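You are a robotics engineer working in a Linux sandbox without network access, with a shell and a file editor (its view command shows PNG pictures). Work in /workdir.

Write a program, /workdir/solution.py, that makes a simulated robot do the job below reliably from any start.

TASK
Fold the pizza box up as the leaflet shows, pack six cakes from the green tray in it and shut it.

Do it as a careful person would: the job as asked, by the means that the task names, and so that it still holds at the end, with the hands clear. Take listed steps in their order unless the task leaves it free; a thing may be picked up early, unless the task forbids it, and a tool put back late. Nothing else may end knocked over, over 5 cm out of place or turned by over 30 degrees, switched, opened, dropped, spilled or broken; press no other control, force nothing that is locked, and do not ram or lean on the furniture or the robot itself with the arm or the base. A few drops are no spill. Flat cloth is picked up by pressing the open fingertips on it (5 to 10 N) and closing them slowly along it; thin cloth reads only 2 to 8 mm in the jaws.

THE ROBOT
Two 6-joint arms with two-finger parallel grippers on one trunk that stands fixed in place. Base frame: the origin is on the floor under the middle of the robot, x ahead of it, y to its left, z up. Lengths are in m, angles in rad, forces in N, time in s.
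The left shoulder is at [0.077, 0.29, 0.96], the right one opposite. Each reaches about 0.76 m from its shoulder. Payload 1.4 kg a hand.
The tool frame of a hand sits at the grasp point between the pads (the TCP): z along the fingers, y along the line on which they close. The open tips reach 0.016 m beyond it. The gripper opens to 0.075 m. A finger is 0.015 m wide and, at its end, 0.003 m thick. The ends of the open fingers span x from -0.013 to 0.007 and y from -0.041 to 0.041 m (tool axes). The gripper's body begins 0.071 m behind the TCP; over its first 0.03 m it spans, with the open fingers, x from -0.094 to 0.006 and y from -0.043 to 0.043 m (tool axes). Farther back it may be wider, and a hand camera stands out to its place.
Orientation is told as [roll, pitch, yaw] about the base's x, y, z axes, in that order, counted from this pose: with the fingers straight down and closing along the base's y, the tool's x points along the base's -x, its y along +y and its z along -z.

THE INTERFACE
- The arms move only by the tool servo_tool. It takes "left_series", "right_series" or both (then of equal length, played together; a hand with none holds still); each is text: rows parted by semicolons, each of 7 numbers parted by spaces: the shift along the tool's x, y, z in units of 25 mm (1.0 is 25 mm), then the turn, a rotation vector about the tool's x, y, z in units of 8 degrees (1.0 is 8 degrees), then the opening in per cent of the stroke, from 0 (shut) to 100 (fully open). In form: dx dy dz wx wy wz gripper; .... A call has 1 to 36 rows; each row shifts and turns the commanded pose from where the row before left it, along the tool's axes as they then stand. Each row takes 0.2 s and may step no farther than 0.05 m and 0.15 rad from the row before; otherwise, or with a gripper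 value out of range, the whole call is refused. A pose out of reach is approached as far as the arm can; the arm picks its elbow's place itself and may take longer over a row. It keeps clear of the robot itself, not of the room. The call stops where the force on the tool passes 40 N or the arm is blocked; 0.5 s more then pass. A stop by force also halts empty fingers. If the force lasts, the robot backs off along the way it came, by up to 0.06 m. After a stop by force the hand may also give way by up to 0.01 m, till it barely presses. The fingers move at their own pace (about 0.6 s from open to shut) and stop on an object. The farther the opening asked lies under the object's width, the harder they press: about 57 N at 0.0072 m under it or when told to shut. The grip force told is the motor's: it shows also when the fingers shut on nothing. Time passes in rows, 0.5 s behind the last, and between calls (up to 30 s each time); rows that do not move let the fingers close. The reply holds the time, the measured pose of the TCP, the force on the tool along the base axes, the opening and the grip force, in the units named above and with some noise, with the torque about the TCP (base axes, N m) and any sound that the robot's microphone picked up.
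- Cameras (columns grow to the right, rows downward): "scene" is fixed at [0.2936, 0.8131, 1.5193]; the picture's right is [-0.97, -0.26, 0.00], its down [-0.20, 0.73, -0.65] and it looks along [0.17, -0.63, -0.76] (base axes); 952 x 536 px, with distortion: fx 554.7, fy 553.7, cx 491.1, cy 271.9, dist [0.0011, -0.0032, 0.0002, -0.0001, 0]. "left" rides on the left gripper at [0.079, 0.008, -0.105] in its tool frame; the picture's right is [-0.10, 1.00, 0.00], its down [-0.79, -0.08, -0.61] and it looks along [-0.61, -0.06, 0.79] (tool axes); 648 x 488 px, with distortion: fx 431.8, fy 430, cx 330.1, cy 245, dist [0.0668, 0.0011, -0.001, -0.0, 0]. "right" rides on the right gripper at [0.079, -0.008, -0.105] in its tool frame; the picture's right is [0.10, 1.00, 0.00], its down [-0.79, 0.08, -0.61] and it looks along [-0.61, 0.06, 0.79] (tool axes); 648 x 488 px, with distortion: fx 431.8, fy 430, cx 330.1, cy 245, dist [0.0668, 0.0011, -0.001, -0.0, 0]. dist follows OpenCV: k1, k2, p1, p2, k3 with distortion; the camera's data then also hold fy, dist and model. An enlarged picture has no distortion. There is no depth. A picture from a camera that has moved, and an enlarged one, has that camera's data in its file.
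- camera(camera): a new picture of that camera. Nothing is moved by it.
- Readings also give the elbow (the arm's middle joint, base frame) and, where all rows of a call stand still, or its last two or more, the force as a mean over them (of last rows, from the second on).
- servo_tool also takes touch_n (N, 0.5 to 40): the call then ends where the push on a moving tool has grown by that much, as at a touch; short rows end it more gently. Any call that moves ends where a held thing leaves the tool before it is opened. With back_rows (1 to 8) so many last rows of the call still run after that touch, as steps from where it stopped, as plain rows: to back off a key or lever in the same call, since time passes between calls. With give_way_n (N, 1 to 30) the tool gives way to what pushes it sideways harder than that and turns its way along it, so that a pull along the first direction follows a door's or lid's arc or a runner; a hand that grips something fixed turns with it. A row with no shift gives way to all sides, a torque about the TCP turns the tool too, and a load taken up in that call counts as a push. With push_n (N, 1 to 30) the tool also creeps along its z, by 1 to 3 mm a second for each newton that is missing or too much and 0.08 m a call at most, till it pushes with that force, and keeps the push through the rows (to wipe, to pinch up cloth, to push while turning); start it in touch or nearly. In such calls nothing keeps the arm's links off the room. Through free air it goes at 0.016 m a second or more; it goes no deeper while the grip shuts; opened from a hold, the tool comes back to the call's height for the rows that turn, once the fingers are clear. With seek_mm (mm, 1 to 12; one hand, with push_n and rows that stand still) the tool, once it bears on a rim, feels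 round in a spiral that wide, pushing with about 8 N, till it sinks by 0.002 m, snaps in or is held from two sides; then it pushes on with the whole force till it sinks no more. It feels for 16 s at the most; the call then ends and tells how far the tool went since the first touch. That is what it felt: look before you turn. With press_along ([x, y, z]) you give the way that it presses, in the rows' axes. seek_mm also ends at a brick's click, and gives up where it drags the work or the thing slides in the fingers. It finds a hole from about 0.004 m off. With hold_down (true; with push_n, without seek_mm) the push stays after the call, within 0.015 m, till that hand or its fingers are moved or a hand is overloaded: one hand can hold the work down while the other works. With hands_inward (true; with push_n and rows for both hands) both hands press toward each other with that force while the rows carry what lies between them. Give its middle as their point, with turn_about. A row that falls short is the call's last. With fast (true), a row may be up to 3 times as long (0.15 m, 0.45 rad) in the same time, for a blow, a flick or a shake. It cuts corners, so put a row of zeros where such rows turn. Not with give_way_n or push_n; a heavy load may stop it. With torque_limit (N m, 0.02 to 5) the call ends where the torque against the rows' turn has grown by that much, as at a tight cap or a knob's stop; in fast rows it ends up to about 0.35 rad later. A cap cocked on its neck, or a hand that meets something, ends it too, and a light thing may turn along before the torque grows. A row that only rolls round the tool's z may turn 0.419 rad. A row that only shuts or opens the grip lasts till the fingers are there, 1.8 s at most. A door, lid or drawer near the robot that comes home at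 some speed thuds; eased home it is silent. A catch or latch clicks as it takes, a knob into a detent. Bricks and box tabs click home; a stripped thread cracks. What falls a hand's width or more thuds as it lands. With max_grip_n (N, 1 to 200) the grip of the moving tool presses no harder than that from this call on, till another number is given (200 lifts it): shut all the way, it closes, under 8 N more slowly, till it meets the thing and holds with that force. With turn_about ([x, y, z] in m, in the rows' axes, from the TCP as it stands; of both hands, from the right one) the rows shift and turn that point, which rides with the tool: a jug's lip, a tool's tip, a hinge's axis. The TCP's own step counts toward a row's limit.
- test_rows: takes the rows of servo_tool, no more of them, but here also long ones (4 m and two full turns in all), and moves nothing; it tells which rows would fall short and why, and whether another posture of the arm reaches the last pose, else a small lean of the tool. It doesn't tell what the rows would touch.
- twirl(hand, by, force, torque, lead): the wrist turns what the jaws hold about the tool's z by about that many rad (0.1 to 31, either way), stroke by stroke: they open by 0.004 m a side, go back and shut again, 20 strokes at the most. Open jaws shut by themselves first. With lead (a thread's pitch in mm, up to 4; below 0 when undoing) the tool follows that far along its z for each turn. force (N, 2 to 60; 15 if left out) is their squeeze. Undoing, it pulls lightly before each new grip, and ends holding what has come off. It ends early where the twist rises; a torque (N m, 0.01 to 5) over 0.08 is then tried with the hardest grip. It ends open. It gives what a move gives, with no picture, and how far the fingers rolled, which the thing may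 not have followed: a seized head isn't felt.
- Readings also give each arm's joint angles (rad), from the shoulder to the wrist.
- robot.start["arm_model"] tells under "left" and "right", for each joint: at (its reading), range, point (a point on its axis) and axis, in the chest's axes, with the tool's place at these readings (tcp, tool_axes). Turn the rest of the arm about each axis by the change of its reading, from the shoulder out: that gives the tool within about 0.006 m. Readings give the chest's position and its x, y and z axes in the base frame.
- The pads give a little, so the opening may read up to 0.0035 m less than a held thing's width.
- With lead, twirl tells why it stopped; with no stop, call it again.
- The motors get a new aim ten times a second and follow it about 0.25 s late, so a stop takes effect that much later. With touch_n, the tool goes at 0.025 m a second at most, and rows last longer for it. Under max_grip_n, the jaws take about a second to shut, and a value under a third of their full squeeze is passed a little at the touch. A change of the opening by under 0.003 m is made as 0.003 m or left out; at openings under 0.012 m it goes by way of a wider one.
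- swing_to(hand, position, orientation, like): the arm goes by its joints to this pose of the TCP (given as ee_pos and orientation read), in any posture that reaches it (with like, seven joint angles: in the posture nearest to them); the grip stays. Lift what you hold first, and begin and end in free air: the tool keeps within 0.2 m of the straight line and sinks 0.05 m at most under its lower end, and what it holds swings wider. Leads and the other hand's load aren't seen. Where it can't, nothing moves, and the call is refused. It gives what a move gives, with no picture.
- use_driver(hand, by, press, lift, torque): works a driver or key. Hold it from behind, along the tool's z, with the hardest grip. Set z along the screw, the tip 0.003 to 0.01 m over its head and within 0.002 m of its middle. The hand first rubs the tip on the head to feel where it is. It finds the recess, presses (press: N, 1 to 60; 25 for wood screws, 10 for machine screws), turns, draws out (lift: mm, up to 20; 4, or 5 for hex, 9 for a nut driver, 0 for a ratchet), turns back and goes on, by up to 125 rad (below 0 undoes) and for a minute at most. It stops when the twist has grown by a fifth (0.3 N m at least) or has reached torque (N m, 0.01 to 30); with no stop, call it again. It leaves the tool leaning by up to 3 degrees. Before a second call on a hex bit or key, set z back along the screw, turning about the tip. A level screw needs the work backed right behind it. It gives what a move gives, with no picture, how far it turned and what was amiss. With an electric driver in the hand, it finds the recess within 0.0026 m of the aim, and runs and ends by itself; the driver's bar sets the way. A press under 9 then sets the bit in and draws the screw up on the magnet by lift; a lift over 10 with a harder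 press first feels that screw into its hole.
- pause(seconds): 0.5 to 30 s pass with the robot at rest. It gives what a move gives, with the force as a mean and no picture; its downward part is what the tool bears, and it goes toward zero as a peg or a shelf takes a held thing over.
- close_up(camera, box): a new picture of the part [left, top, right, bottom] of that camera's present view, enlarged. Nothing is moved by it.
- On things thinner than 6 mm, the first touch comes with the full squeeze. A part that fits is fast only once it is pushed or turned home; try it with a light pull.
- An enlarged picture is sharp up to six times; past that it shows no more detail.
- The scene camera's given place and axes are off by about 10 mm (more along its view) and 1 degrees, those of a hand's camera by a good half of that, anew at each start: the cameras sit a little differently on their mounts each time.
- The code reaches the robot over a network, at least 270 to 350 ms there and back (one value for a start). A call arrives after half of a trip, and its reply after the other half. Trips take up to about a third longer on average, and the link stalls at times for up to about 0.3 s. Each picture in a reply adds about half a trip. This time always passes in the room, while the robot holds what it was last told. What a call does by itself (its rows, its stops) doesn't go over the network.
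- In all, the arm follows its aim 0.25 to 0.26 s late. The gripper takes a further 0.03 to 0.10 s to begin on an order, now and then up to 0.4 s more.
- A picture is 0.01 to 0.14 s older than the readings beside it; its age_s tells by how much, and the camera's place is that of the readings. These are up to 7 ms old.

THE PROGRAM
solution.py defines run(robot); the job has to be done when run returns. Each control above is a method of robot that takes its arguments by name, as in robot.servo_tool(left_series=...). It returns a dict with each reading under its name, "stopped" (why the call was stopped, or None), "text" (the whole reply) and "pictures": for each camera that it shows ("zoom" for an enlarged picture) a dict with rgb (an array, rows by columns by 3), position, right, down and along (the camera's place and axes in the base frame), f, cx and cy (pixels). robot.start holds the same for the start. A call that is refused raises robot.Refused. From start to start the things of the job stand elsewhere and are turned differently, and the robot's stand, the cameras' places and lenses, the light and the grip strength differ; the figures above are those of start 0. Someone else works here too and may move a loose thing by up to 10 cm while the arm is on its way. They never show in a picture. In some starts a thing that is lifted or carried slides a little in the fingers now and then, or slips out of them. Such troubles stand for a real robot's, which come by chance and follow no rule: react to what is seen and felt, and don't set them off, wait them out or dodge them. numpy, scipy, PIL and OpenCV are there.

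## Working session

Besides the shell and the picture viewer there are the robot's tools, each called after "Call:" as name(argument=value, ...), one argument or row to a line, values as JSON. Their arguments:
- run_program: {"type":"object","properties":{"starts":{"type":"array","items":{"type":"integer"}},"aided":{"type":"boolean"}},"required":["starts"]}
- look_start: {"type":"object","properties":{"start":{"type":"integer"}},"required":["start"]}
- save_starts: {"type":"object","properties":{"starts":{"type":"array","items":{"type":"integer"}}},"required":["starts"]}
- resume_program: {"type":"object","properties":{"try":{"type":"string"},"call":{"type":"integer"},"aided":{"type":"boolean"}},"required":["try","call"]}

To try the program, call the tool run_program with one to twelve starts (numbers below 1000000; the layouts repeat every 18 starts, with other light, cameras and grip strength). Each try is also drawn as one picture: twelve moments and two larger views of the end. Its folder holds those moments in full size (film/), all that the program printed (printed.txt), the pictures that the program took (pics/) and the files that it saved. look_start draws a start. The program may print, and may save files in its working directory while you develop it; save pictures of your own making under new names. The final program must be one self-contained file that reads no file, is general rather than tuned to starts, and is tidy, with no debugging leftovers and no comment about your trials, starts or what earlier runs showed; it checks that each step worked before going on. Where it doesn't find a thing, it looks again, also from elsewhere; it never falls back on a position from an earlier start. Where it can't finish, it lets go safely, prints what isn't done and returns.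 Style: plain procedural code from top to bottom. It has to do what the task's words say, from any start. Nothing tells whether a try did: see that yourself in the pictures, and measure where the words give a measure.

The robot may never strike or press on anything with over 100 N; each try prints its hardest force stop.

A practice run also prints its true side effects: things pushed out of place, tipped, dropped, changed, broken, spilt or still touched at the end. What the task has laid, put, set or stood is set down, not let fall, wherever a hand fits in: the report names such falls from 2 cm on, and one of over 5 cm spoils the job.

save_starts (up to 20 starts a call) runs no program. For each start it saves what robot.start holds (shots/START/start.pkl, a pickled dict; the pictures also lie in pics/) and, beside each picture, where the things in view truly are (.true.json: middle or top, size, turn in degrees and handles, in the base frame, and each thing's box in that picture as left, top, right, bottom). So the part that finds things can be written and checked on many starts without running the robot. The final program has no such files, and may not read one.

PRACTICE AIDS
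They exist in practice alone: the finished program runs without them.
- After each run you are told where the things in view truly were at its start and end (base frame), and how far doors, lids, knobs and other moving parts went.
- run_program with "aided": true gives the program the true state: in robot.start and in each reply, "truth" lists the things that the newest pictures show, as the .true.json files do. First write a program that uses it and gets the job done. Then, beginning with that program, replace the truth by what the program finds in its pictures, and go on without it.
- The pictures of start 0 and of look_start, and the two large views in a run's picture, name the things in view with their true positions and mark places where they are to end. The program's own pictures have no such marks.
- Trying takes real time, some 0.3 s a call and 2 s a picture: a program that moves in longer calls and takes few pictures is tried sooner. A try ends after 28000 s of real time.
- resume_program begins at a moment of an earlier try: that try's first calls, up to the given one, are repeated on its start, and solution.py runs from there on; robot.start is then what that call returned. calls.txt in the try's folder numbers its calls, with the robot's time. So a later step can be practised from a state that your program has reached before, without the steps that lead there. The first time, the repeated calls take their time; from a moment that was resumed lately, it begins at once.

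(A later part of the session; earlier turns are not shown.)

```bash
cd /workdir && cat dev/mot.py dev/act.py
```

```text
S = {}
FRICTION = np.array([0.0035, 0.015, 0.011, 0.012, 0.009, 0.008])
FLEX = np.array([0.0005, 0.0005, 0.00025])


def pose(tip, R, grip=0.0, push=(0, 0, 0), twist=(0, 0, 0)):
    """What a hand is to do: fingertip place, axes, opening (m), and the force and torque it is to exert."""
    return np.array(tip, float), R, grip, np.array([*push, *twist], float)


def measured(hand):
    return true_pose(hand, *read_pose(S['reply'], hand))


def resync(hand, grip):
    S['aim', hand] = pose(*measured(hand), grip)
    S['sent', hand] = read_pose(S['reply'], hand)
    S['slack', hand] = np.zeros(6)


def begin(robot):
    S['robot'], S['reply'] = robot, robot.start
    for hand in HANDS:
        resync(hand, min(0.075, robot.start[hand + '_grip_width']))


def readings(hand, aim):
    """The joint readings at which the hand truly is at this pose, and their margin to a limit."""
    q, margin = joints(hand, aim[0] - X[hand][6:9], aim[1])
    q = q - X[hand][:6]
    return q, min(margin + 0.1, joints(hand, *chain(hand, q)[:2])[1])


def strained(hand, aim, slack=0.0):
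    """The pose to ask of the soft arm so that it comes to `aim` and pushes as wanted there."""
    q = readings(hand, (aim[0] + FLEX * aim[3][:3], aim[1]))[0]
    tip, _, points, axes = chain(hand, q)
    torque = np.cross(axes, tip - points) @ aim[3][:3] + axes @ aim[3][3:]
    return pose(*chain(hand, q + torque / STIFFNESS + slack)[:2], aim[2])


def command(hand, aim):
    moved = readings(hand, aim)[0] - readings(hand, S['aim', hand])[0]
    S['slack', hand] = np.clip(S['slack', hand] + 3 * moved, -FRICTION, FRICTION)
    return strained(hand, aim, S['slack', hand])[:2]


def between(a, b, step, turn):
    w = Rotation.from_matrix(a[1].T @ b[1]).as_rotvec()
    n = int(np.ceil(max(1e-6, np.linalg.norm(b[0] - a[0]) / step, np.linalg.norm(w) / turn, np.linalg.norm(b[3][:3] - a[3][:3]) / 3)))
    return [(a[0] + (b[0] - a[0]) * k, a[1] @ Rotation.from_rotvec(w * k).as_matrix(), a[2] + (b[2] - a[2]) * k, a[3] + (b[3] - a[3]) * k)
            for k in np.arange(1, n + 1) / n]


def through(hand, poses, step=0.03, turn=0.1):
    poses = [S['aim', hand], *poses]
    return [p for a, b in zip(poses, poses[1:]) for p in between(a, b, step, turn)]


def row(hand, aim):
    (a, A), (b, B) = S['sent', hand], command(hand, aim)
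    shift = A.T @ (b - B @ TIP - a + A @ TIP)
    turn = Rotation.from_matrix(A.T @ B).as_rotvec()
    part = min(1.0, 0.049 / max(np.linalg.norm(shift), 1e-9), 0.148 / max(np.linalg.norm(turn), 1e-9))
    B = A @ Rotation.from_rotvec(turn * part).as_matrix()
    S['sent', hand], S['aim', hand] = (a - A @ TIP + A @ shift * part + B @ TIP, B), aim
    return ' '.join('%.5f' % x for x in [*shift * part / 0.025, *np.degrees(turn * part) / 8, np.clip(aim[2] / 0.00075, 0, 100)])


def play(paths, carrying=False, **options):
    """Runs the hands along their lists of poses, while a hand that has none keeps up its push; False if the robot stopped or fell short."""
    paths = {hand: paths.get(hand, [S['aim', hand]]) for hand in HANDS if hand in paths or S['aim', hand][3].any()}
    done, n = 0, max(len(path) for path in paths.values())
    paths = {hand: path + path[-1:] * (n - len(path)) for hand, path in paths.items()}
    check(paths)
    while done < n:
        series = {hand + '_series': ';'.join(row(hand, aim) for aim in path[done:done + 36]) for hand, path in paths.items()}
        reply = S['reply'] = S['robot'].servo_tool(**series, **options)
        log()
        S['clicks'] = S.get('clicks', 0) + reply['text'].count('click')
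        if reply['stopped'] or 'commanded pose' in reply['text'] or 'out of reach' in reply['text']:
            for hand in HANDS:
                if reply['stopped'] or hand + ' hand' in reply['text']:
                    resync(hand, S['aim', hand][2])
            slipped = re.search(r'row (\d+).*left the tool', reply['stopped'] or '')
            if carrying or not slipped:
                return False
            rest = {hand: path[done + int(slipped[1]) - 1:] for hand, path in paths.items()}
            return play({hand: path[:1] * 2 + path for hand, path in rest.items()}, **options)
        done += 36
    return True


def go(hand, *poses, step=0.03, turn=0.1, wait=0, **options):
    return play({hand: through(hand, poses, step, turn) + [poses[-1]] * wait}, **options)


FINGER_BALLS = [(-0.003, 0.003, -0.006, 0.006), (-0.012, 0.007, -0.03, 0.011), (-0.012, 0.012, -0.062, 0.016), (-0.04, 0.01, -0.062, 0.014),
                (-0.072, 0.01, -0.075, 0.013), (-0.01, 0.025, -0.095, 0.018), (-0.075, 0.025, -0.095, 0.018)]
HAND_BALLS = [(x, y, -0.105, 0.021) for x in (-0.014, -0.074) for y in (-0.024, 0.024)] + [
    (-0.044, 0, -0.135, 0.032), (-0.044, 0, -0.17, 0.034), (0.087, 0, -0.13, 0.024), (0.04, 0, -0.135, 0.01)]


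def spheres(hand, aim):
    """Balls (x, y, z, radius) that cover the arm at this pose, from the fingertips to the shoulder."""
    tip, R, gap = aim[:3]
    _, _, points, axes = chain(hand, joints(hand, tip, R)[0])
    balls = np.array([(x, side * (y + gap / 2), z, r) for x, y, z, r in FINGER_BALLS for side in (-1, 1)] + HAND_BALLS)
    balls[:, :3] = tip + balls[:, :3] @ R.T
    arm = [points[4] + axes[4] * 0.05 * np.sign(axes[4] @ (points[1] - points[0] + UP * 0.02))]
    arm += [points[k] + (points[k - 1] - points[k]) * (i + 1) / n for k, n in ((4, 2), (3, 6), (2, 6)) for i in range(n)]
    return np.vstack([balls, np.c_[arm, np.full(len(arm), 0.036)]])


def claimed(hand, aim):
    """The balls where the robot takes the arm to be when it is sent to this pose."""
    return spheres(hand, strained(hand, aim))


def apart(a, b):
    return (cdist(a[:, :3], b[:, :3]) - a[:, 3:] - b[:, 3]).min()


def off_card(balls, frames=None):
    turns, shifts = frames or panel_frames()
    local = np.einsum('kji,nkj->nki', turns, balls[:, None, :3] - shifts)
    return (np.linalg.norm(local - np.clip(local, *BOUNDS), axis=2) - balls[:, 3:]).min()


def off_trunk(balls, rise=0.0):
    """The room between the balls and the trunk's front plate, also while they rise by so much."""
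    return (np.hypot(np.maximum(balls[:, 0] - 0.16, 0), np.maximum(abs(balls[:, 2] + rise / 2 - 0.865) - 0.025 - rise / 2, 0)) - balls[:, 3])[:-8].min()


GAZE = unit([-0.36, 0.0, 0.93])
EYE = np.array([0.079, 0.0, -0.121])
OPEN = 0.075
PARK = {'left': np.array([0.2, 0.56, 1.0]), 'right': np.array([0.28, -0.3, 0.92])}


def facing(x):
    """Axes of an upright tool whose x points this way."""
    return np.array([unit(x), cross(-UP, unit(x)), -UP]).T


def outward(hand, point):
    return unit((point - SHOULDER[hand]) * [1, 1, 0])


def on_box(u, v, z=0.0):
    origin, B = box_frame()
    return origin + B @ [u, v, z]


def margin(hand, *poses):
    return min(readings(hand, aim)[1] for aim in poses)


def eased(hand, aim, pivot=None, limit=60):
    """The pose, leaned toward the shoulder about its tip or a pivot as far as the arm needs to reach it."""
    pivot = aim[0] if pivot is None else pivot
    turns = (rot(cross(outward(hand, aim[0]), UP), lean) for lean in range(0, limit + 1, 2))
    poses = ((pivot + T @ (aim[0] - pivot), T @ aim[1], *aim[2:]) for T in turns)
    return next((p for p in poses if margin(hand, p) > 0.05), aim)


def viewing(hand, point, R, distance=0.3):
    return eased(hand, pose(point - R @ (EYE + GAZE * distance), R, OPEN), point)


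def other(hand):
    return HANDS[hand == 'left']


def raised(hand, aim, height):
    return eased(hand, pose([*aim[0][:2], max(aim[0][2], TABLE + height)], aim[1], aim[2]))


def parked(hand):
    return pose(PARK[hand], facing(-outward(hand, PARK[hand])), S['aim', hand][2])


def route(hand, aim):
    """A way through free air to this pose, and the room that it leaves beyond what is needed."""
    start, rest, frames = pose(*S['aim', hand][:3]), claimed(other(hand), S['aim', other(hand)]), panel_frames()

    def room(p):
        balls = spheres(hand, p)
        return np.array([apart(claimed(hand, p), rest) - 0.04, off_card(balls, frames) - 0.025, off_trunk(balls) - 0.015,
                         (balls[:, 2] - balls[:, 3]).min() - TABLE - 0.05, margin(hand, p) * 0.1])

    excused = np.minimum(np.minimum(room(start), room(aim)) - 0.003, 0)
    best = -np.inf, None
    for stops in [[]] + [[raised(hand, p, height) for p in (start, aim)] for height in (0.15, 0.22, 0.3)] + [
            [raised(hand, start, height), parked(hand), raised(hand, aim, height)] for height in (0.1, 0.3)]:
        q = [joints(hand, *p[:2])[0] for p in [start, *stops, aim]]
        way = [pose(*chain(hand, a + (b - a) * k)[:2], aim[2]) for a, b in zip(q, q[1:])
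               for k in np.linspace(0, 1, 2 + int(np.linalg.norm((b - a) * [1.3, 1.3, 1, 1, 1, 1]) / 0.13))[1:]]
        best = max(best, (min((room(p) - excused).min() for p in way), way), key=lambda option: option[0])
        if best[0] >= 0:
            break
    return best[::-1]


def park(hand):
    go(hand, *route(hand, parked(hand))[0], step=0.045, turn=0.145)


def make_room(hand, aim, needed=False):
    """Parks the other arm if it is idle and in the way of this pose."""
    idle = S['aim', other(hand)]
    if not idle[3].any() and (needed or apart(claimed(hand, aim), claimed(other(hand), idle)) < 0.033):
        park(other(hand))


def travel(hand, aim, *then, **options):
    """Goes to a pose through free air, and on through further poses in straight lines."""
    make_room(hand, aim, route(hand, aim)[1] < 0)
    way, room = route(hand, aim)
    if room < -0.005: print('  tight route', hand, round(room * 1000))
    return go(hand, *way, *then, step=0.045, turn=0.145, **options)


def picture(name):
    reply = {**S['reply'], **S['robot'].camera(camera=name)}
    logpic(name, reply)
    return reply


def zoomed(point, size):
    """An enlarged view of the scene camera round this point."""
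    x, y = project(S['scene'], point)
    half = size * S['scene']['f'] / np.linalg.norm(point - S['scene']['position'])
    box = np.clip([x - 1.77 * half, y - half, x + 1.77 * half, y + half], 0, [951, 535] * 2)
    reply = {**S['reply'], **S['robot'].close_up(camera='scene', box=box.astype(int).tolist())}
    logpic('zoom', reply)
    return view_of('scene', reply['pictures']['zoom'], reply)


def survey(hand, shots, scene=None):
    """Calibrates an arm from pictures of the box, each given as (u, v, roll, lean sideways, lean to the shoulder)."""
    replies = []
    for u, v, roll, sideways, back in shots:
        point = on_box(u / 1000, v / 1000)
        out = outward(hand, point)
        aim = viewing(hand, point, rot(out, sideways) @ rot(cross(out, UP), back) @ rot(UP, roll) @ facing(-out))
        if aim[0][0] > 0.26 and travel(hand, aim, wait=1):
            replies.append(picture(hand))
    quality = calibrate(hand, replies, scene)
    S['aim', hand] = pose(*measured(hand), OPEN)
    print('calibrated', hand, len(replies), round(quality, 2), np.round(X[hand] * 1000))
    return quality


def crease(name, place):
    """A point on the table under a panel's hinge, the way from its parent to it, and its width."""
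    outline = PANELS[name][1]
    along = unit(outline[1] - outline[0])
    out = cross(UP, along)
    point = (outline[0] + outline[1]) / 2 + np.abs(along) * place
    return on_box(*point[:2]), box_frame()[1] @ out, ((outline - outline[0]) @ out).max()
```

```bash
cd /workdir && cat dev/two.py
```

```text
SPRINGBACK = [0, 13, 17, 29, 40, 54, 71, 102, 119, 144, 160], [0, 0, 3, 10, 16, 24, 34, 51, 63, 79, 94]
CREASE_MOMENT = 1.3


class Trouble(Exception):
    pass


def springs_back(name, peak):
    X[name] = np.maximum(X[name], np.interp(peak, *SPRINGBACK))


def lift(hand, height=0.075):
    aim = pose(*S['aim', hand][:3])
    above = raised(hand, aim, max(height, aim[0][2] - TABLE + 0.04))
    make_room(hand, above)
    go(hand, aim, above)


def hovering(hand, aim, distance=0.08):
    return eased(hand, pose(aim[0] - aim[1][:, 2] * distance, *aim[1:3]))


def hardest(hand, aim, direction, most=18.0):
    """The hardest push this way that the soft arm gives at this pose without taking itself for blocked."""
    (a, A, *_), (b, B, *_) = (strained(hand, pose(*aim[:3], unit(direction) * force)) for force in (0, 10))
    return unit(direction) * min(most, 1.0 / np.linalg.norm(b - a), 3.6 / Rotation.from_matrix(A.T @ B).magnitude())


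def stances(hand, spots, against, angles={}):
    """Poses in which the shut fingers can press on the card at these spots, each with its merit."""
    frames, found = panel_frames(angles), []
    for spot in spots:
        point = on_box(*(*spot, 0.003)[:3])
        out = outward(hand, point)
        for back, sideways, roll in itertools.product((-15, 0, 15, 28, 40), (-30, -15, 0, 15, 30), range(-100, 101, 40)):
            aim = pose(point, rot(cross(out, UP), back) @ rot(out, sideways) @ rot(UP, roll) @ facing(-out))
            reach = margin(hand, aim)
            if reach > 0.05:
                balls = spheres(hand, aim)
                room = min(off_card(balls[2:], frames), 0.015) + min(off_trunk(balls, 0.1), 0.02) + min((balls[14:, 2] - balls[14:, 3]).min() - TABLE, 0.05)
                if room > 0.06 and off_card(balls[2:], frames) > 0.004:
                    aim = pose(*aim[:3], against + hardest(hand, aim, -UP))
                    found.append((min(reach, 0.25) * 0.15 - np.hypot(back, sideways) * 0.0002 + 2 * room - 0.003 * aim[3][2], aim))
    return found


def team_up(works, spots, against, angles):
    """The best pair of a work, given as (hand, merit, poses, particulars), and a hold for the other hand."""
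    pairs, frames = [], panel_frames()
    for hand in {work[0] for work in works}:
        holder = other(hand)
        holds = [(merit, aim, claimed(holder, raised(holder, aim, 0.075)), np.vstack([claimed(holder, aim), spheres(holder, aim)]))
                 for merit, aim in stances(holder, spots, against, angles)]
        rated = [(merit + np.interp(margin(hand, *poses), [-1, 0.04, 0.2], [-2, 0.012, 0.06]) + 3 * min(off_card(spheres(hand, poses[1])[8:], frames), 0.012), poses, how)
                 for worker, merit, poses, how in works if worker == hand]
        for merit, poses, how in sorted(rated, key=lambda work: -work[0])[:14]:
            waiting, busy = claimed(hand, poses[0]), np.vstack([claimed(hand, p) for p in poses])
            merit += 2 * min(min(off_trunk(spheres(hand, p), 0.05) for p in poses), 0.02)
            for worth, aim, over, down in holds:
                spin = max(abs(cross(p[0] - aim[0], p[3])[2]) for p in poses)
                room = min(apart(over, waiting), apart(down, busy), 0.045)
                pairs.append((merit + worth + 3 * room - 0.2 * max(spin - 0.25, 0), hand, how, aim, poses))
    _, hand, how, aim, poses = max(pairs, key=lambda pair: pair[0])
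    plan_info(hand, how, aim, poses)
    return hand, how, aim, poses[0]


def press(hand, aim):
    go(hand, raised(hand, aim, aim[0][2] - TABLE + 0.015))
    return go(hand, pose(*aim[:3]), pose(*aim[:3], UP * aim[3][2] * 0.7), aim, step=0.006)


def get_ready(works, spots, against=np.zeros(3), angles={}):
    """Brings both hands over their places and looks; returns the working hand, the particulars of its work and the hold."""
    hand, how, stance, first = team_up(works, spots, against, angles)
    travel(hand, first)
    travel(other(hand), raised(other(hand), stance, max(0.075, stance[0][2] - TABLE + 0.03)))
    look()
    return hand, how, stance


def section(name, place, sign, sideways, way=1):
    """An upright plane across a crease of the base: a point under the crease, the way outward, the axes of a tool that closes in it."""
    outline = PANELS[name][1]
    along = unit(outline[1] - outline[0])
    out = box_frame()[1] @ cross(UP, along) * way
    R = rot(out, sideways) @ facing(sign * cross(out, UP))
    return on_box(*((outline[0] + outline[1]) / 2 + np.abs(along) * place)[:2], max(-0.006 * R[2, 0], 0.01 * R[2, 0])), out, R


def finger(plane, s, z, push=0.0, down=0.0, gap=0.07, lean=4.0, which=1):
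    """The pose that has the outer fingertip (or the inner one) at s beyond the crease and z over the table, and pushes inward and down."""
    point, out, R = plane
    T = rot(cross(UP, out), lean)
    return pose(point + out * s + UP * z - which * T @ out * gap / 2, T @ R, gap, -out * push - UP * down)


def fingertip(hand, plane, which=1):
    """Where that fingertip has got to in the plane."""
    point, out, _ = plane
    tip, R = measured(hand)
    tip = tip - FLEX * S['aim', hand][3][:3] + which * R[:, 1] * np.sign(R[:, 1] @ out) * S['reply'][hand + '_grip_width'] / 2
    return np.array([out, UP]) @ (tip - point)


def catch_path(plane, width, force, resistance, top):
    """Carries an edge up by friction till the crease has given way."""
    path = []
    for a in np.radians(top) * np.linspace(0, 1, 23) ** 1.35:
        along, across = force * np.cos(a), resistance * min(1, 0.12 + a / 0.24)
        path.append(finger(plane, width * np.cos(a), width * np.sin(a), along * np.cos(a) + across * np.sin(a), along * np.sin(a) - across * np.cos(a)))
    return path


def feel_table(hand, plane, s):
    """Sets the outer finger on the table and returns the plane with the height that it felt."""
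    go(hand, finger(plane, s, 0.015))
    go(hand, finger(plane, s, 0), finger(plane, s, 0, 0, 4), step=0.006, wait=1); info('table', hand, plane)
    return plane[0] + UP * np.clip(fingertip(hand, plane)[1], -0.006, 0.008), *plane[1:]


def catch_edge(name, width, way, force, top, spots, onward=lambda plane: [], angles={}):
    """Lifts the edge that lies this far from a crease, outward or across the base, while the other hand holds the card down beyond it."""
    resistance = CREASE_MOMENT * np.linalg.norm(np.diff(PANELS[name][1][:2], axis=0)) / width + 0.2
    works = []
    for hand, *how in itertools.product(HANDS, (-0.045, -0.015, 0.015), (-1, 1), range(-36, 37, 6), [way]):
        plane = section(name, *how)
        poses = [eased(hand, finger(plane, width + 0.01, 0.08)), *catch_path(plane, width, force, resistance, top)[::11], *onward(plane)[::4]]
        works.append((hand, -0.001 * abs(how[2]) - 0.1 * abs(how[0]), poses, how))
    hand, how, stance = get_ready(works, spots, plane[1] * force * 0.45, angles)
    press(other(hand), stance)
    point, out, R = plane = feel_table(hand, section(name, *how), width + 0.01)
    go(hand, finger(plane, width, 0, 3, 2), finger(plane, width, 0, force, 2), step=0.005, wait=2); info('edge', hand, plane)
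    plane = point + out * np.clip(fingertip(hand, plane)[0] - width, -0.006, 0.006), out, R
    path = catch_path(plane, width, force, resistance, top)
    play({hand: path}); info('carried', hand, plane)
    return hand, plane, path


def break_side(where):
    """Breaks a side's crease: one hand holds that side flat, the other lifts the opposite edge of the blank."""
    name, width, sign = where + ' side', 0.2539, 1 if where == 'far' else -1
    hand, plane, path = catch_edge(name, width, -1, 6, 33, [(sign * 0.119, v) for v in (-0.06, -0.035, -0.01, 0.015)])
    s, z = fingertip(hand, plane)
    if np.hypot(s, z) > width - 0.013:
        springs_back(name, np.degrees(np.arctan2(z, s)))
        play({hand: path[-2:4:-2] + [finger(plane, width + 0.012, 0.012)]})
    let_go(); true_angles(); show('broken r%.0f' % (np.hypot(s, z) * 1000))


def sweep_pose(plane, width, angle, resistance):
    """Holds a flap at this angle: up to upright with the finger's face behind its edge, from there with the tip on its back."""
    a = np.radians(angle)
    depth = np.interp(angle, [90, 130], [0.014, 0.009])
    if angle <= 90:
        push = resistance * np.interp(angle, [20, 90], [1.6, 1])
        return finger(plane, width * np.cos(a) + 0.001, max(0.002, width * np.sin(a) - depth), push, (push * np.sin(a) - resistance) * np.cos(a),
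                      np.interp(angle, [50, 90], [0.07, 0.03]))
    radius, force = width - depth, resistance * width / (width - depth)
    return finger(plane, radius * np.cos(a) + HALF_CARD * np.sin(a), HALF_CARD + radius * np.sin(a) - HALF_CARD * np.cos(a),
                  force * np.sin(a), -force * np.cos(a), 0.03)


def last_push(hand, plane, width, peak, resistance):
    """A side that is to stay upright has to be pressed hard against its stop."""
    aim = sweep_pose(plane, width, peak, resistance)
    return pose(*aim[:3], hardest(hand, aim, -0.42 * plane[1] - UP, 15.0)) if peak > 130 else aim


def raise_flap(name, width, peak, places, spots):
    """Raises a flap of the base whose edge is off the table while the other hand holds the base down."""
    resistance = CREASE_MOMENT * np.linalg.norm(np.diff(PANELS[name][1][:2], axis=0)) / width
    works = []
    for hand, *how in itertools.product(HANDS, places, (-1, 1), range(-36, 37, 6)):
        plane = section(name, *how)
        poses = [eased(hand, finger(plane, width + 0.01, 0.08)), finger(plane, 0.02, width + 0.035, gap=0.04), *(sweep_pose(plane, width, a, resistance) for a in (10, 50, 90)), last_push(hand, plane, width, peak, resistance)]
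        works.append((hand, -0.001 * abs(how[2]) - 0.1 * abs(how[0]), poses, how))
    hand, how, stance = get_ready(works, spots, plane[1] * resistance * 0.7)
    press(other(hand), stance)
    now = X[name][0]
    plane = feel_table(hand, section(name, *how), width * np.cos(np.radians(now)) + 0.01)
    go(hand, *(sweep_pose(plane, width, a, resistance * min(1, 0.1 + (a - now) / 25)) for a in np.linspace(now, min(peak - 6, 138), 24)),
       last_push(hand, plane, width, peak, resistance), step=0.02, wait=3)
    for _ in range(4):
        if peak > 130 and fingertip(hand, plane)[1] > 0.0245:
            info('dwell', hand, plane); go(hand, S['aim', hand], wait=2)
    s, z = fingertip(hand, plane)
    reached = np.degrees(np.arctan2(z - HALF_CARD, s) - HALF_CARD / width); info('reached %.0f F%.0f' % (reached, np.linalg.norm(S['aim', hand][3])), hand, plane)
    springs_back(name, reached)
    now = X[name][0]
    go(hand, *(sweep_pose(plane, width, a, resistance * k) for a, k in zip(np.linspace(reached, min(now, 90), 6), np.linspace(1, 0, 6))),
       finger(plane, width * np.cos(np.radians(now)) + 0.014, width * np.sin(np.radians(now)) - 0.008, gap=0.04)); info('off', hand, plane)
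    let_go(); true_angles(); show(name)


def let_go():
    hands = sorted(HANDS, key=lambda hand: -S['aim', hand][3][2])
    go(hands[1], pose(*S['aim', hands[1]][:3], -UP * 3))
    for hand in hands:
        lift(hand)


def fold_side(where):
    sign = 1 if where == 'near' else -1
    raise_flap(where + ' side', 0.0509, 148, (-0.045, -0.015, 0.015), [(sign * u, v) for u in (0.055,) for v in (-0.06, -0.035, -0.01, 0.015)])


def grasping(hand, name, point, R, gap, angles):
    """The pose of a hand that holds a panel by its faces; point and axes are told for the flat blank."""
    turns, shifts = panel_frames(angles)
    k = NAMES.index(name)
    return eased(hand, pose(turns[k] @ point + shifts[k], turns[k] @ R, gap), limit=10)


def bend_tab(name, point, directions, peak, spots, gap=0.035):
    """The left hand takes a panel by its faces, with the fingers in one of these directions, and turns it in about its crease."""
    hand, outline = 'left', PANELS[name][1]
    axis, point = unit(outline[1] - outline[0]), np.array([*point, HALF_CARD])

    def path(R, ahead):
        first = grasping(hand, name, point + R[:, 0] * 0.004, rot(axis, ahead) @ R, gap, {})
        return [hovering(hand, first, 0.06), first] + [grasping(hand, name, point + R[:, 0] * 0.004, R, 0, {name: a}) for a in np.linspace(X[name][0] + max(ahead, 0), peak, 21)]

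    works = []
    for (rank, into), sign, ahead in itertools.product(enumerate(directions), (-1, 1), (0, -12, 12, 24, 36, 48)):
        R = np.array([cross(sign * UP, into), sign * UP, into]).T
        poses = path(R, ahead)
        works.append((hand, -0.0005 * abs(ahead) - 0.004 * rank, poses[:2] + poses[2::4], (R, ahead, rank, sign)))
    hand, (R, ahead, *_), stance = get_ready(works, spots)
    press(other(hand), stance)
    poses = path(R, ahead)
    go(hand, hovering(hand, poses[1], 0.04), poses[1], step=0.02, wait=1)
    go(hand, poses[2], wait=3); show('grip', [hand])
    go(hand, *poses[3:], turn=0.14, wait=2); show('peak', [hand])
    springs_back(name, peak)
    poses = [grasping(hand, name, point + R[:, 0] * 0.004, R, 0, {name: a}) for a in np.linspace(peak, X[name][0], 8)]
    go(hand, *poses, turn=0.14)
    go(hand, pose(*poses[-1][:2], 0.025), wait=2)
    go(hand, hovering(hand, S['aim', hand], 0.035))
    let_go(); true_angles(); show(name)


WALL_TOP = [(u, -0.077, 0.055) for u in (-0.06, -0.03, 0, 0.03, 0.06)]


def fold_ear(where, end):
    u, v = (1 if where == 'far' else -1), (1 if end == 'back' else -1)
    spots = [(-u * 0.07, -0.17), (-u * 0.03, -0.17)] if end == 'front' else WALL_TOP
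    bend_tab('%s %s ear' % (where, end), (u * 0.127, v * 0.116), [rot(UP, -u * v * tilt) @ [-u, 0, 0] for tilt in (0, 12, -12, 24)], 148, spots)


def fold_wing(where):
    u = 1 if where == 'far' else -1
    for peak, tilts in [(105, (15, 0, 30)), (156, (55, 65, 45, 35))]:
        bend_tab(where + ' wing', (u * 0.122, 0.25), [rot(UP, -u * tilt) @ [0, -1, 0] for tilt in tilts], peak, WALL_TOP, 0.045)


def fold_lid_flap():
    bend_tab('lid flap', (0, 0.305), [rot(UP, tilt) @ [0, -1, 0] for tilt in (0, 20, -20, 40, -40)], 105, WALL_TOP, 0.045)


def tip_base(name):
    """Breaks the crease of the front or back wall: one hand holds that wall flat, the other lifts the base by a side."""
    v = 1 if name == 'back wall' else -1

    def path(hand, where, place, sign, tilt):
        u = 1 if where == 'far' else -1
        R = rot(UP, tilt) @ np.array([(0, -sign * u, 0), (0, 0, sign), (-u, 0, 0)]).T
        tip, R = grasping(hand, where + ' side', np.array([u * 0.132, place, HALF_CARD]), R, 0, {})[:2]
        point, out, _ = section(name, 0, 1, 0)
        turns = [(rot(cross(UP, out), a), min(1, a / 14)) for a in np.linspace(0, 40, 13)]
        return [pose(tip, R, 0.035)] + [eased(hand, pose(point + T @ (tip - point), T @ R, 0, T @ UP * 2.8 * k), limit=10) for T, k in turns]

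    works = []
    for hand, *how in itertools.product(HANDS, ('near', 'far'), (-0.025 * v, -0.055 * v), (-1, 1), (-30, -15, 0, 15, 30)):
        poses = path(hand, *how)
        works.append((hand, -0.0005 * abs(how[3]), [hovering(hand, poses[0], 0.06), *poses[::5], poses[-1]], how))
    hand, how, stance = get_ready(works, [(0, v * 0.099)])
    press(other(hand), stance)
    poses = path(hand, *how)
    go(hand, hovering(hand, poses[0], 0.04), poses[0], step=0.02, wait=1)
    go(hand, poses[1], wait=3); show('grip', [hand])
    go(hand, *poses[1:], wait=2); show('tipped', [hand])
    springs_back(name, 27)
    go(hand, *poses[-2:0:-1])
    go(hand, poses[0], wait=2)
    let_go(); true_angles(); show(name)


def raise_front():
    tip_base('front wall')
    raise_flap('front wall', 0.1065, 90, (-0.02, 0, 0.02), [(u, 0.025) for u in (-0.04, -0.015, 0.015, 0.04)])


def roll_pose(plane, wall, fold, moment, gap=0.03):
    """The inner finger holds the inner wall bent over by `fold` from the front wall, pressing as steeply as friction lets it."""
    w, f, radius = np.radians(wall), np.radians(wall + fold), 0.044
    steep = f + np.radians(np.interp(fold, [0, 25, 80, 105], [0, 17, 17, 5]))
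    return finger(plane, 0.051 * np.cos(w) + radius * np.cos(f) + 0.003 * np.sin(f), HALF_CARD + 0.051 * np.sin(w) + radius * np.sin(f) - HALF_CARD * np.cos(f),
                  moment / radius * np.sin(steep), -moment / radius * np.cos(steep), gap, np.interp(wall + fold, [110, 165], [10, -8]), -1)


def tuck_pose(plane, fold):
    """Bends the inner wall down by this angle with the inner finger while the outer one backs the front wall."""
    f = np.radians(fold)
    s = -0.004 - 0.037 * np.cos(f) - HALF_CARD * np.sin(f)
    return finger(plane, s, 0.0525 - 0.037 * np.sin(f) + HALF_CARD * np.cos(f), np.interp(fold, [0, 25, 50], [-1, -2, 0]), np.interp(fold, [0, 45, 80], [8.5, 6, 3]),
                  np.interp(fold, [25, 50], [0.016, 0.003]) - s, np.interp(fold, [0, 25], [-8, 0]), -1)


def roll_path(plane):
    """Breaks the wall top's crease against the ears, lets them spring back, and rolls the inner wall over them and down."""
    now, width = X['front wall'][0], 0.1065
    path = [finger(plane, width * np.cos(np.radians(now)) + 0.022, width * np.sin(np.radians(now)) - 0.016, 0, 0, 0.03, 10, -1)]
    for knots, n in [([(now + 5, 0, 0.02), (86, 5, 0.13)], 8), ([(88, 10, 0.18), (91, 27, 0.28), (90, 70, 0.29)], 12),
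                     ([(88, 62, 0.2), (66, 36, 0.06)], 4), ([(70, 44, 0.1), (80, 72, 0.28), (80, 102, 0.36, 0.055)], 12)]:
        knots = np.array([(*knot, 0.03)[:4] for knot in knots])
        path += [roll_pose(plane, *(np.interp(k, np.arange(len(knots)), column) for column in knots.T)) for k in np.linspace(0, len(knots) - 1, n)]
    return path + [tuck_pose(plane, fold) for fold in np.linspace(5, 80, 16)]


def roll_front():
    works = []
    for hand, *how in itertools.product(HANDS, (-0.03, 0, 0.03), (-1, 1), range(-42, 43, 6)):
        path = roll_path(section('front wall', *how))
        works.append((hand, -0.001 * abs(how[2]) - 0.1 * abs(how[0]), [raised(hand, path[0], 0.12)] + path[::9] + path[-1:], how))
    hand, how, stance = get_ready(works, [(u, v) for u in (-0.05, 0, 0.05) for v in (0.02, 0.04)], box_frame()[1][:, 1] * -2)
    plane = section('front wall', *how)
    press(other(hand), stance)
    path = roll_path(plane)
    go(hand, raised(hand, path[0], 0.12), path[0], wait=1); info('behind', hand, plane, -1)
    for i in range(1, len(path), 4):
        go(hand, *path[i:i + 4]); info('roll %.0f' % (S['reply'][hand + '_grip_width'] * 1000), hand, plane, -1)
    seat_tabs(hand, plane)


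def seat_tabs(hand, plane):
    """One hand pinches the double wall and lets it slip while the other presses on its top, till the tabs click into their slots."""
    holder, pinch = other(hand), finger(plane, -0.0035, 0.015, 0, 2, 0.004, 0, 0)
    go(hand, pinch, wait=5); info('shut %.1f' % (S['reply'][hand + '_grip_width'] * 1000), hand, plane, -1)
    busy = claimed(hand, pinch)
    options = [(merit + 0.06 * abs(aim[1][:, 0] @ plane[1]) + 3 * min(apart(claimed(holder, p), busy) for p in (aim, raised(holder, aim, 0.08))).clip(None, 0.045), aim)
               for merit, aim in stances(holder, [(u, -0.077, 0.055) for u in (-0.07, -0.045, 0.045, 0.07)], np.zeros(3))]
    stance = max(options, key=lambda option: option[0])[1]
    plan_info(hand, [], stance, [pinch])
    lift(holder, 0.08)
    travel(holder, raised(holder, stance, 0.08))
    press(holder, stance)
    S['clicks'] = 0
    for _ in range(4):
        go(hand, pinch, wait=3)
        go(hand, pose(*pinch[:2], 0.022, pinch[3][:3]), wait=4); show('slipped')
        if S['clicks'] >= 2:
            break
    let_go(); true_angles(); show('seated')


def behind_lid(plane, wall, lid, height, push, lean=55):
    """The shut fingers touch the lid's back this far from its crease and push on it; the plane is that of the lid's crease in the flat blank."""
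    w, a = np.radians(wall), np.radians(wall + lid)
    s, z = 0.051 * (np.cos(w) - 1) + height * np.cos(a) + 0.004 * np.sin(a), HALF_CARD + 0.051 * np.sin(w) + height * np.sin(a) - 0.004 * np.cos(a)
    return finger(plane, s, z, push * np.sin(a), -push * np.cos(a), 0, lean, 0)


def lid_sweep(plane):
    """Raises the lid with the fingers as a ramp under its edge, then the back wall by a push next to the lid's crease."""
    up = [behind_lid(plane, *(np.interp(total, [10, 30, 50, 75, 125], values) for values in (
        (0, 0, 8, 18, 45), (10, 30, 42, 57, 80), (0.16, 0.15, 0.14, 0.135, 0.135), (0.5, 1.5, 2, 2, 2)))) for total in range(10, 126, 5)]
    down = [pose(*p[:3]) for p in up[:7:-2]] + [finger(plane, 0.1, 0.04, 0, 0, 0, 55, 0)]
    low = [behind_lid(plane, wall, np.interp(wall, [20, 45], [38, 48]), 0.012, np.interp(wall, [20, 45, 85, 90], [0.5, 5, 5.5, 7.5])) for wall in range(20, 91, 5)]
    return [finger(plane, 0.21, 0.014, 0, 0, 0, 55, 0), *up, *down, *low, low[-1], *(pose(*p[:3]) for p in low[:3:-2]), finger(plane, 0.06, 0.06, 0, 0, 0, 55, 0)]


def raise_lid():
    hand, plane, _ = catch_edge('lid', 0.1963, 1, 7, 55, [(u, v) for u in (-0.04, 0) for v in (-0.04, -0.025)], lid_sweep, {'back wall': 90, 'lid': 52})
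    path = lid_sweep(plane)
    go(hand, finger(plane, 0.15, 0.17), finger(plane, 0.24, 0.12, 0, 0, 0, 30, 0), finger(plane, 0.23, 0.04, 0, 0, 0, 55, 0)); picture('scene'); info('freed', hand, plane)
    for i in range(0, len(path), 5):
        go(hand, *path[i:i + 5]); picture("scene"); info('lid', hand, plane, 0)
    X['back wall'][0], X['lid'][0] = 45, 38
    let_go(); true_angles(); show('lid up')
```

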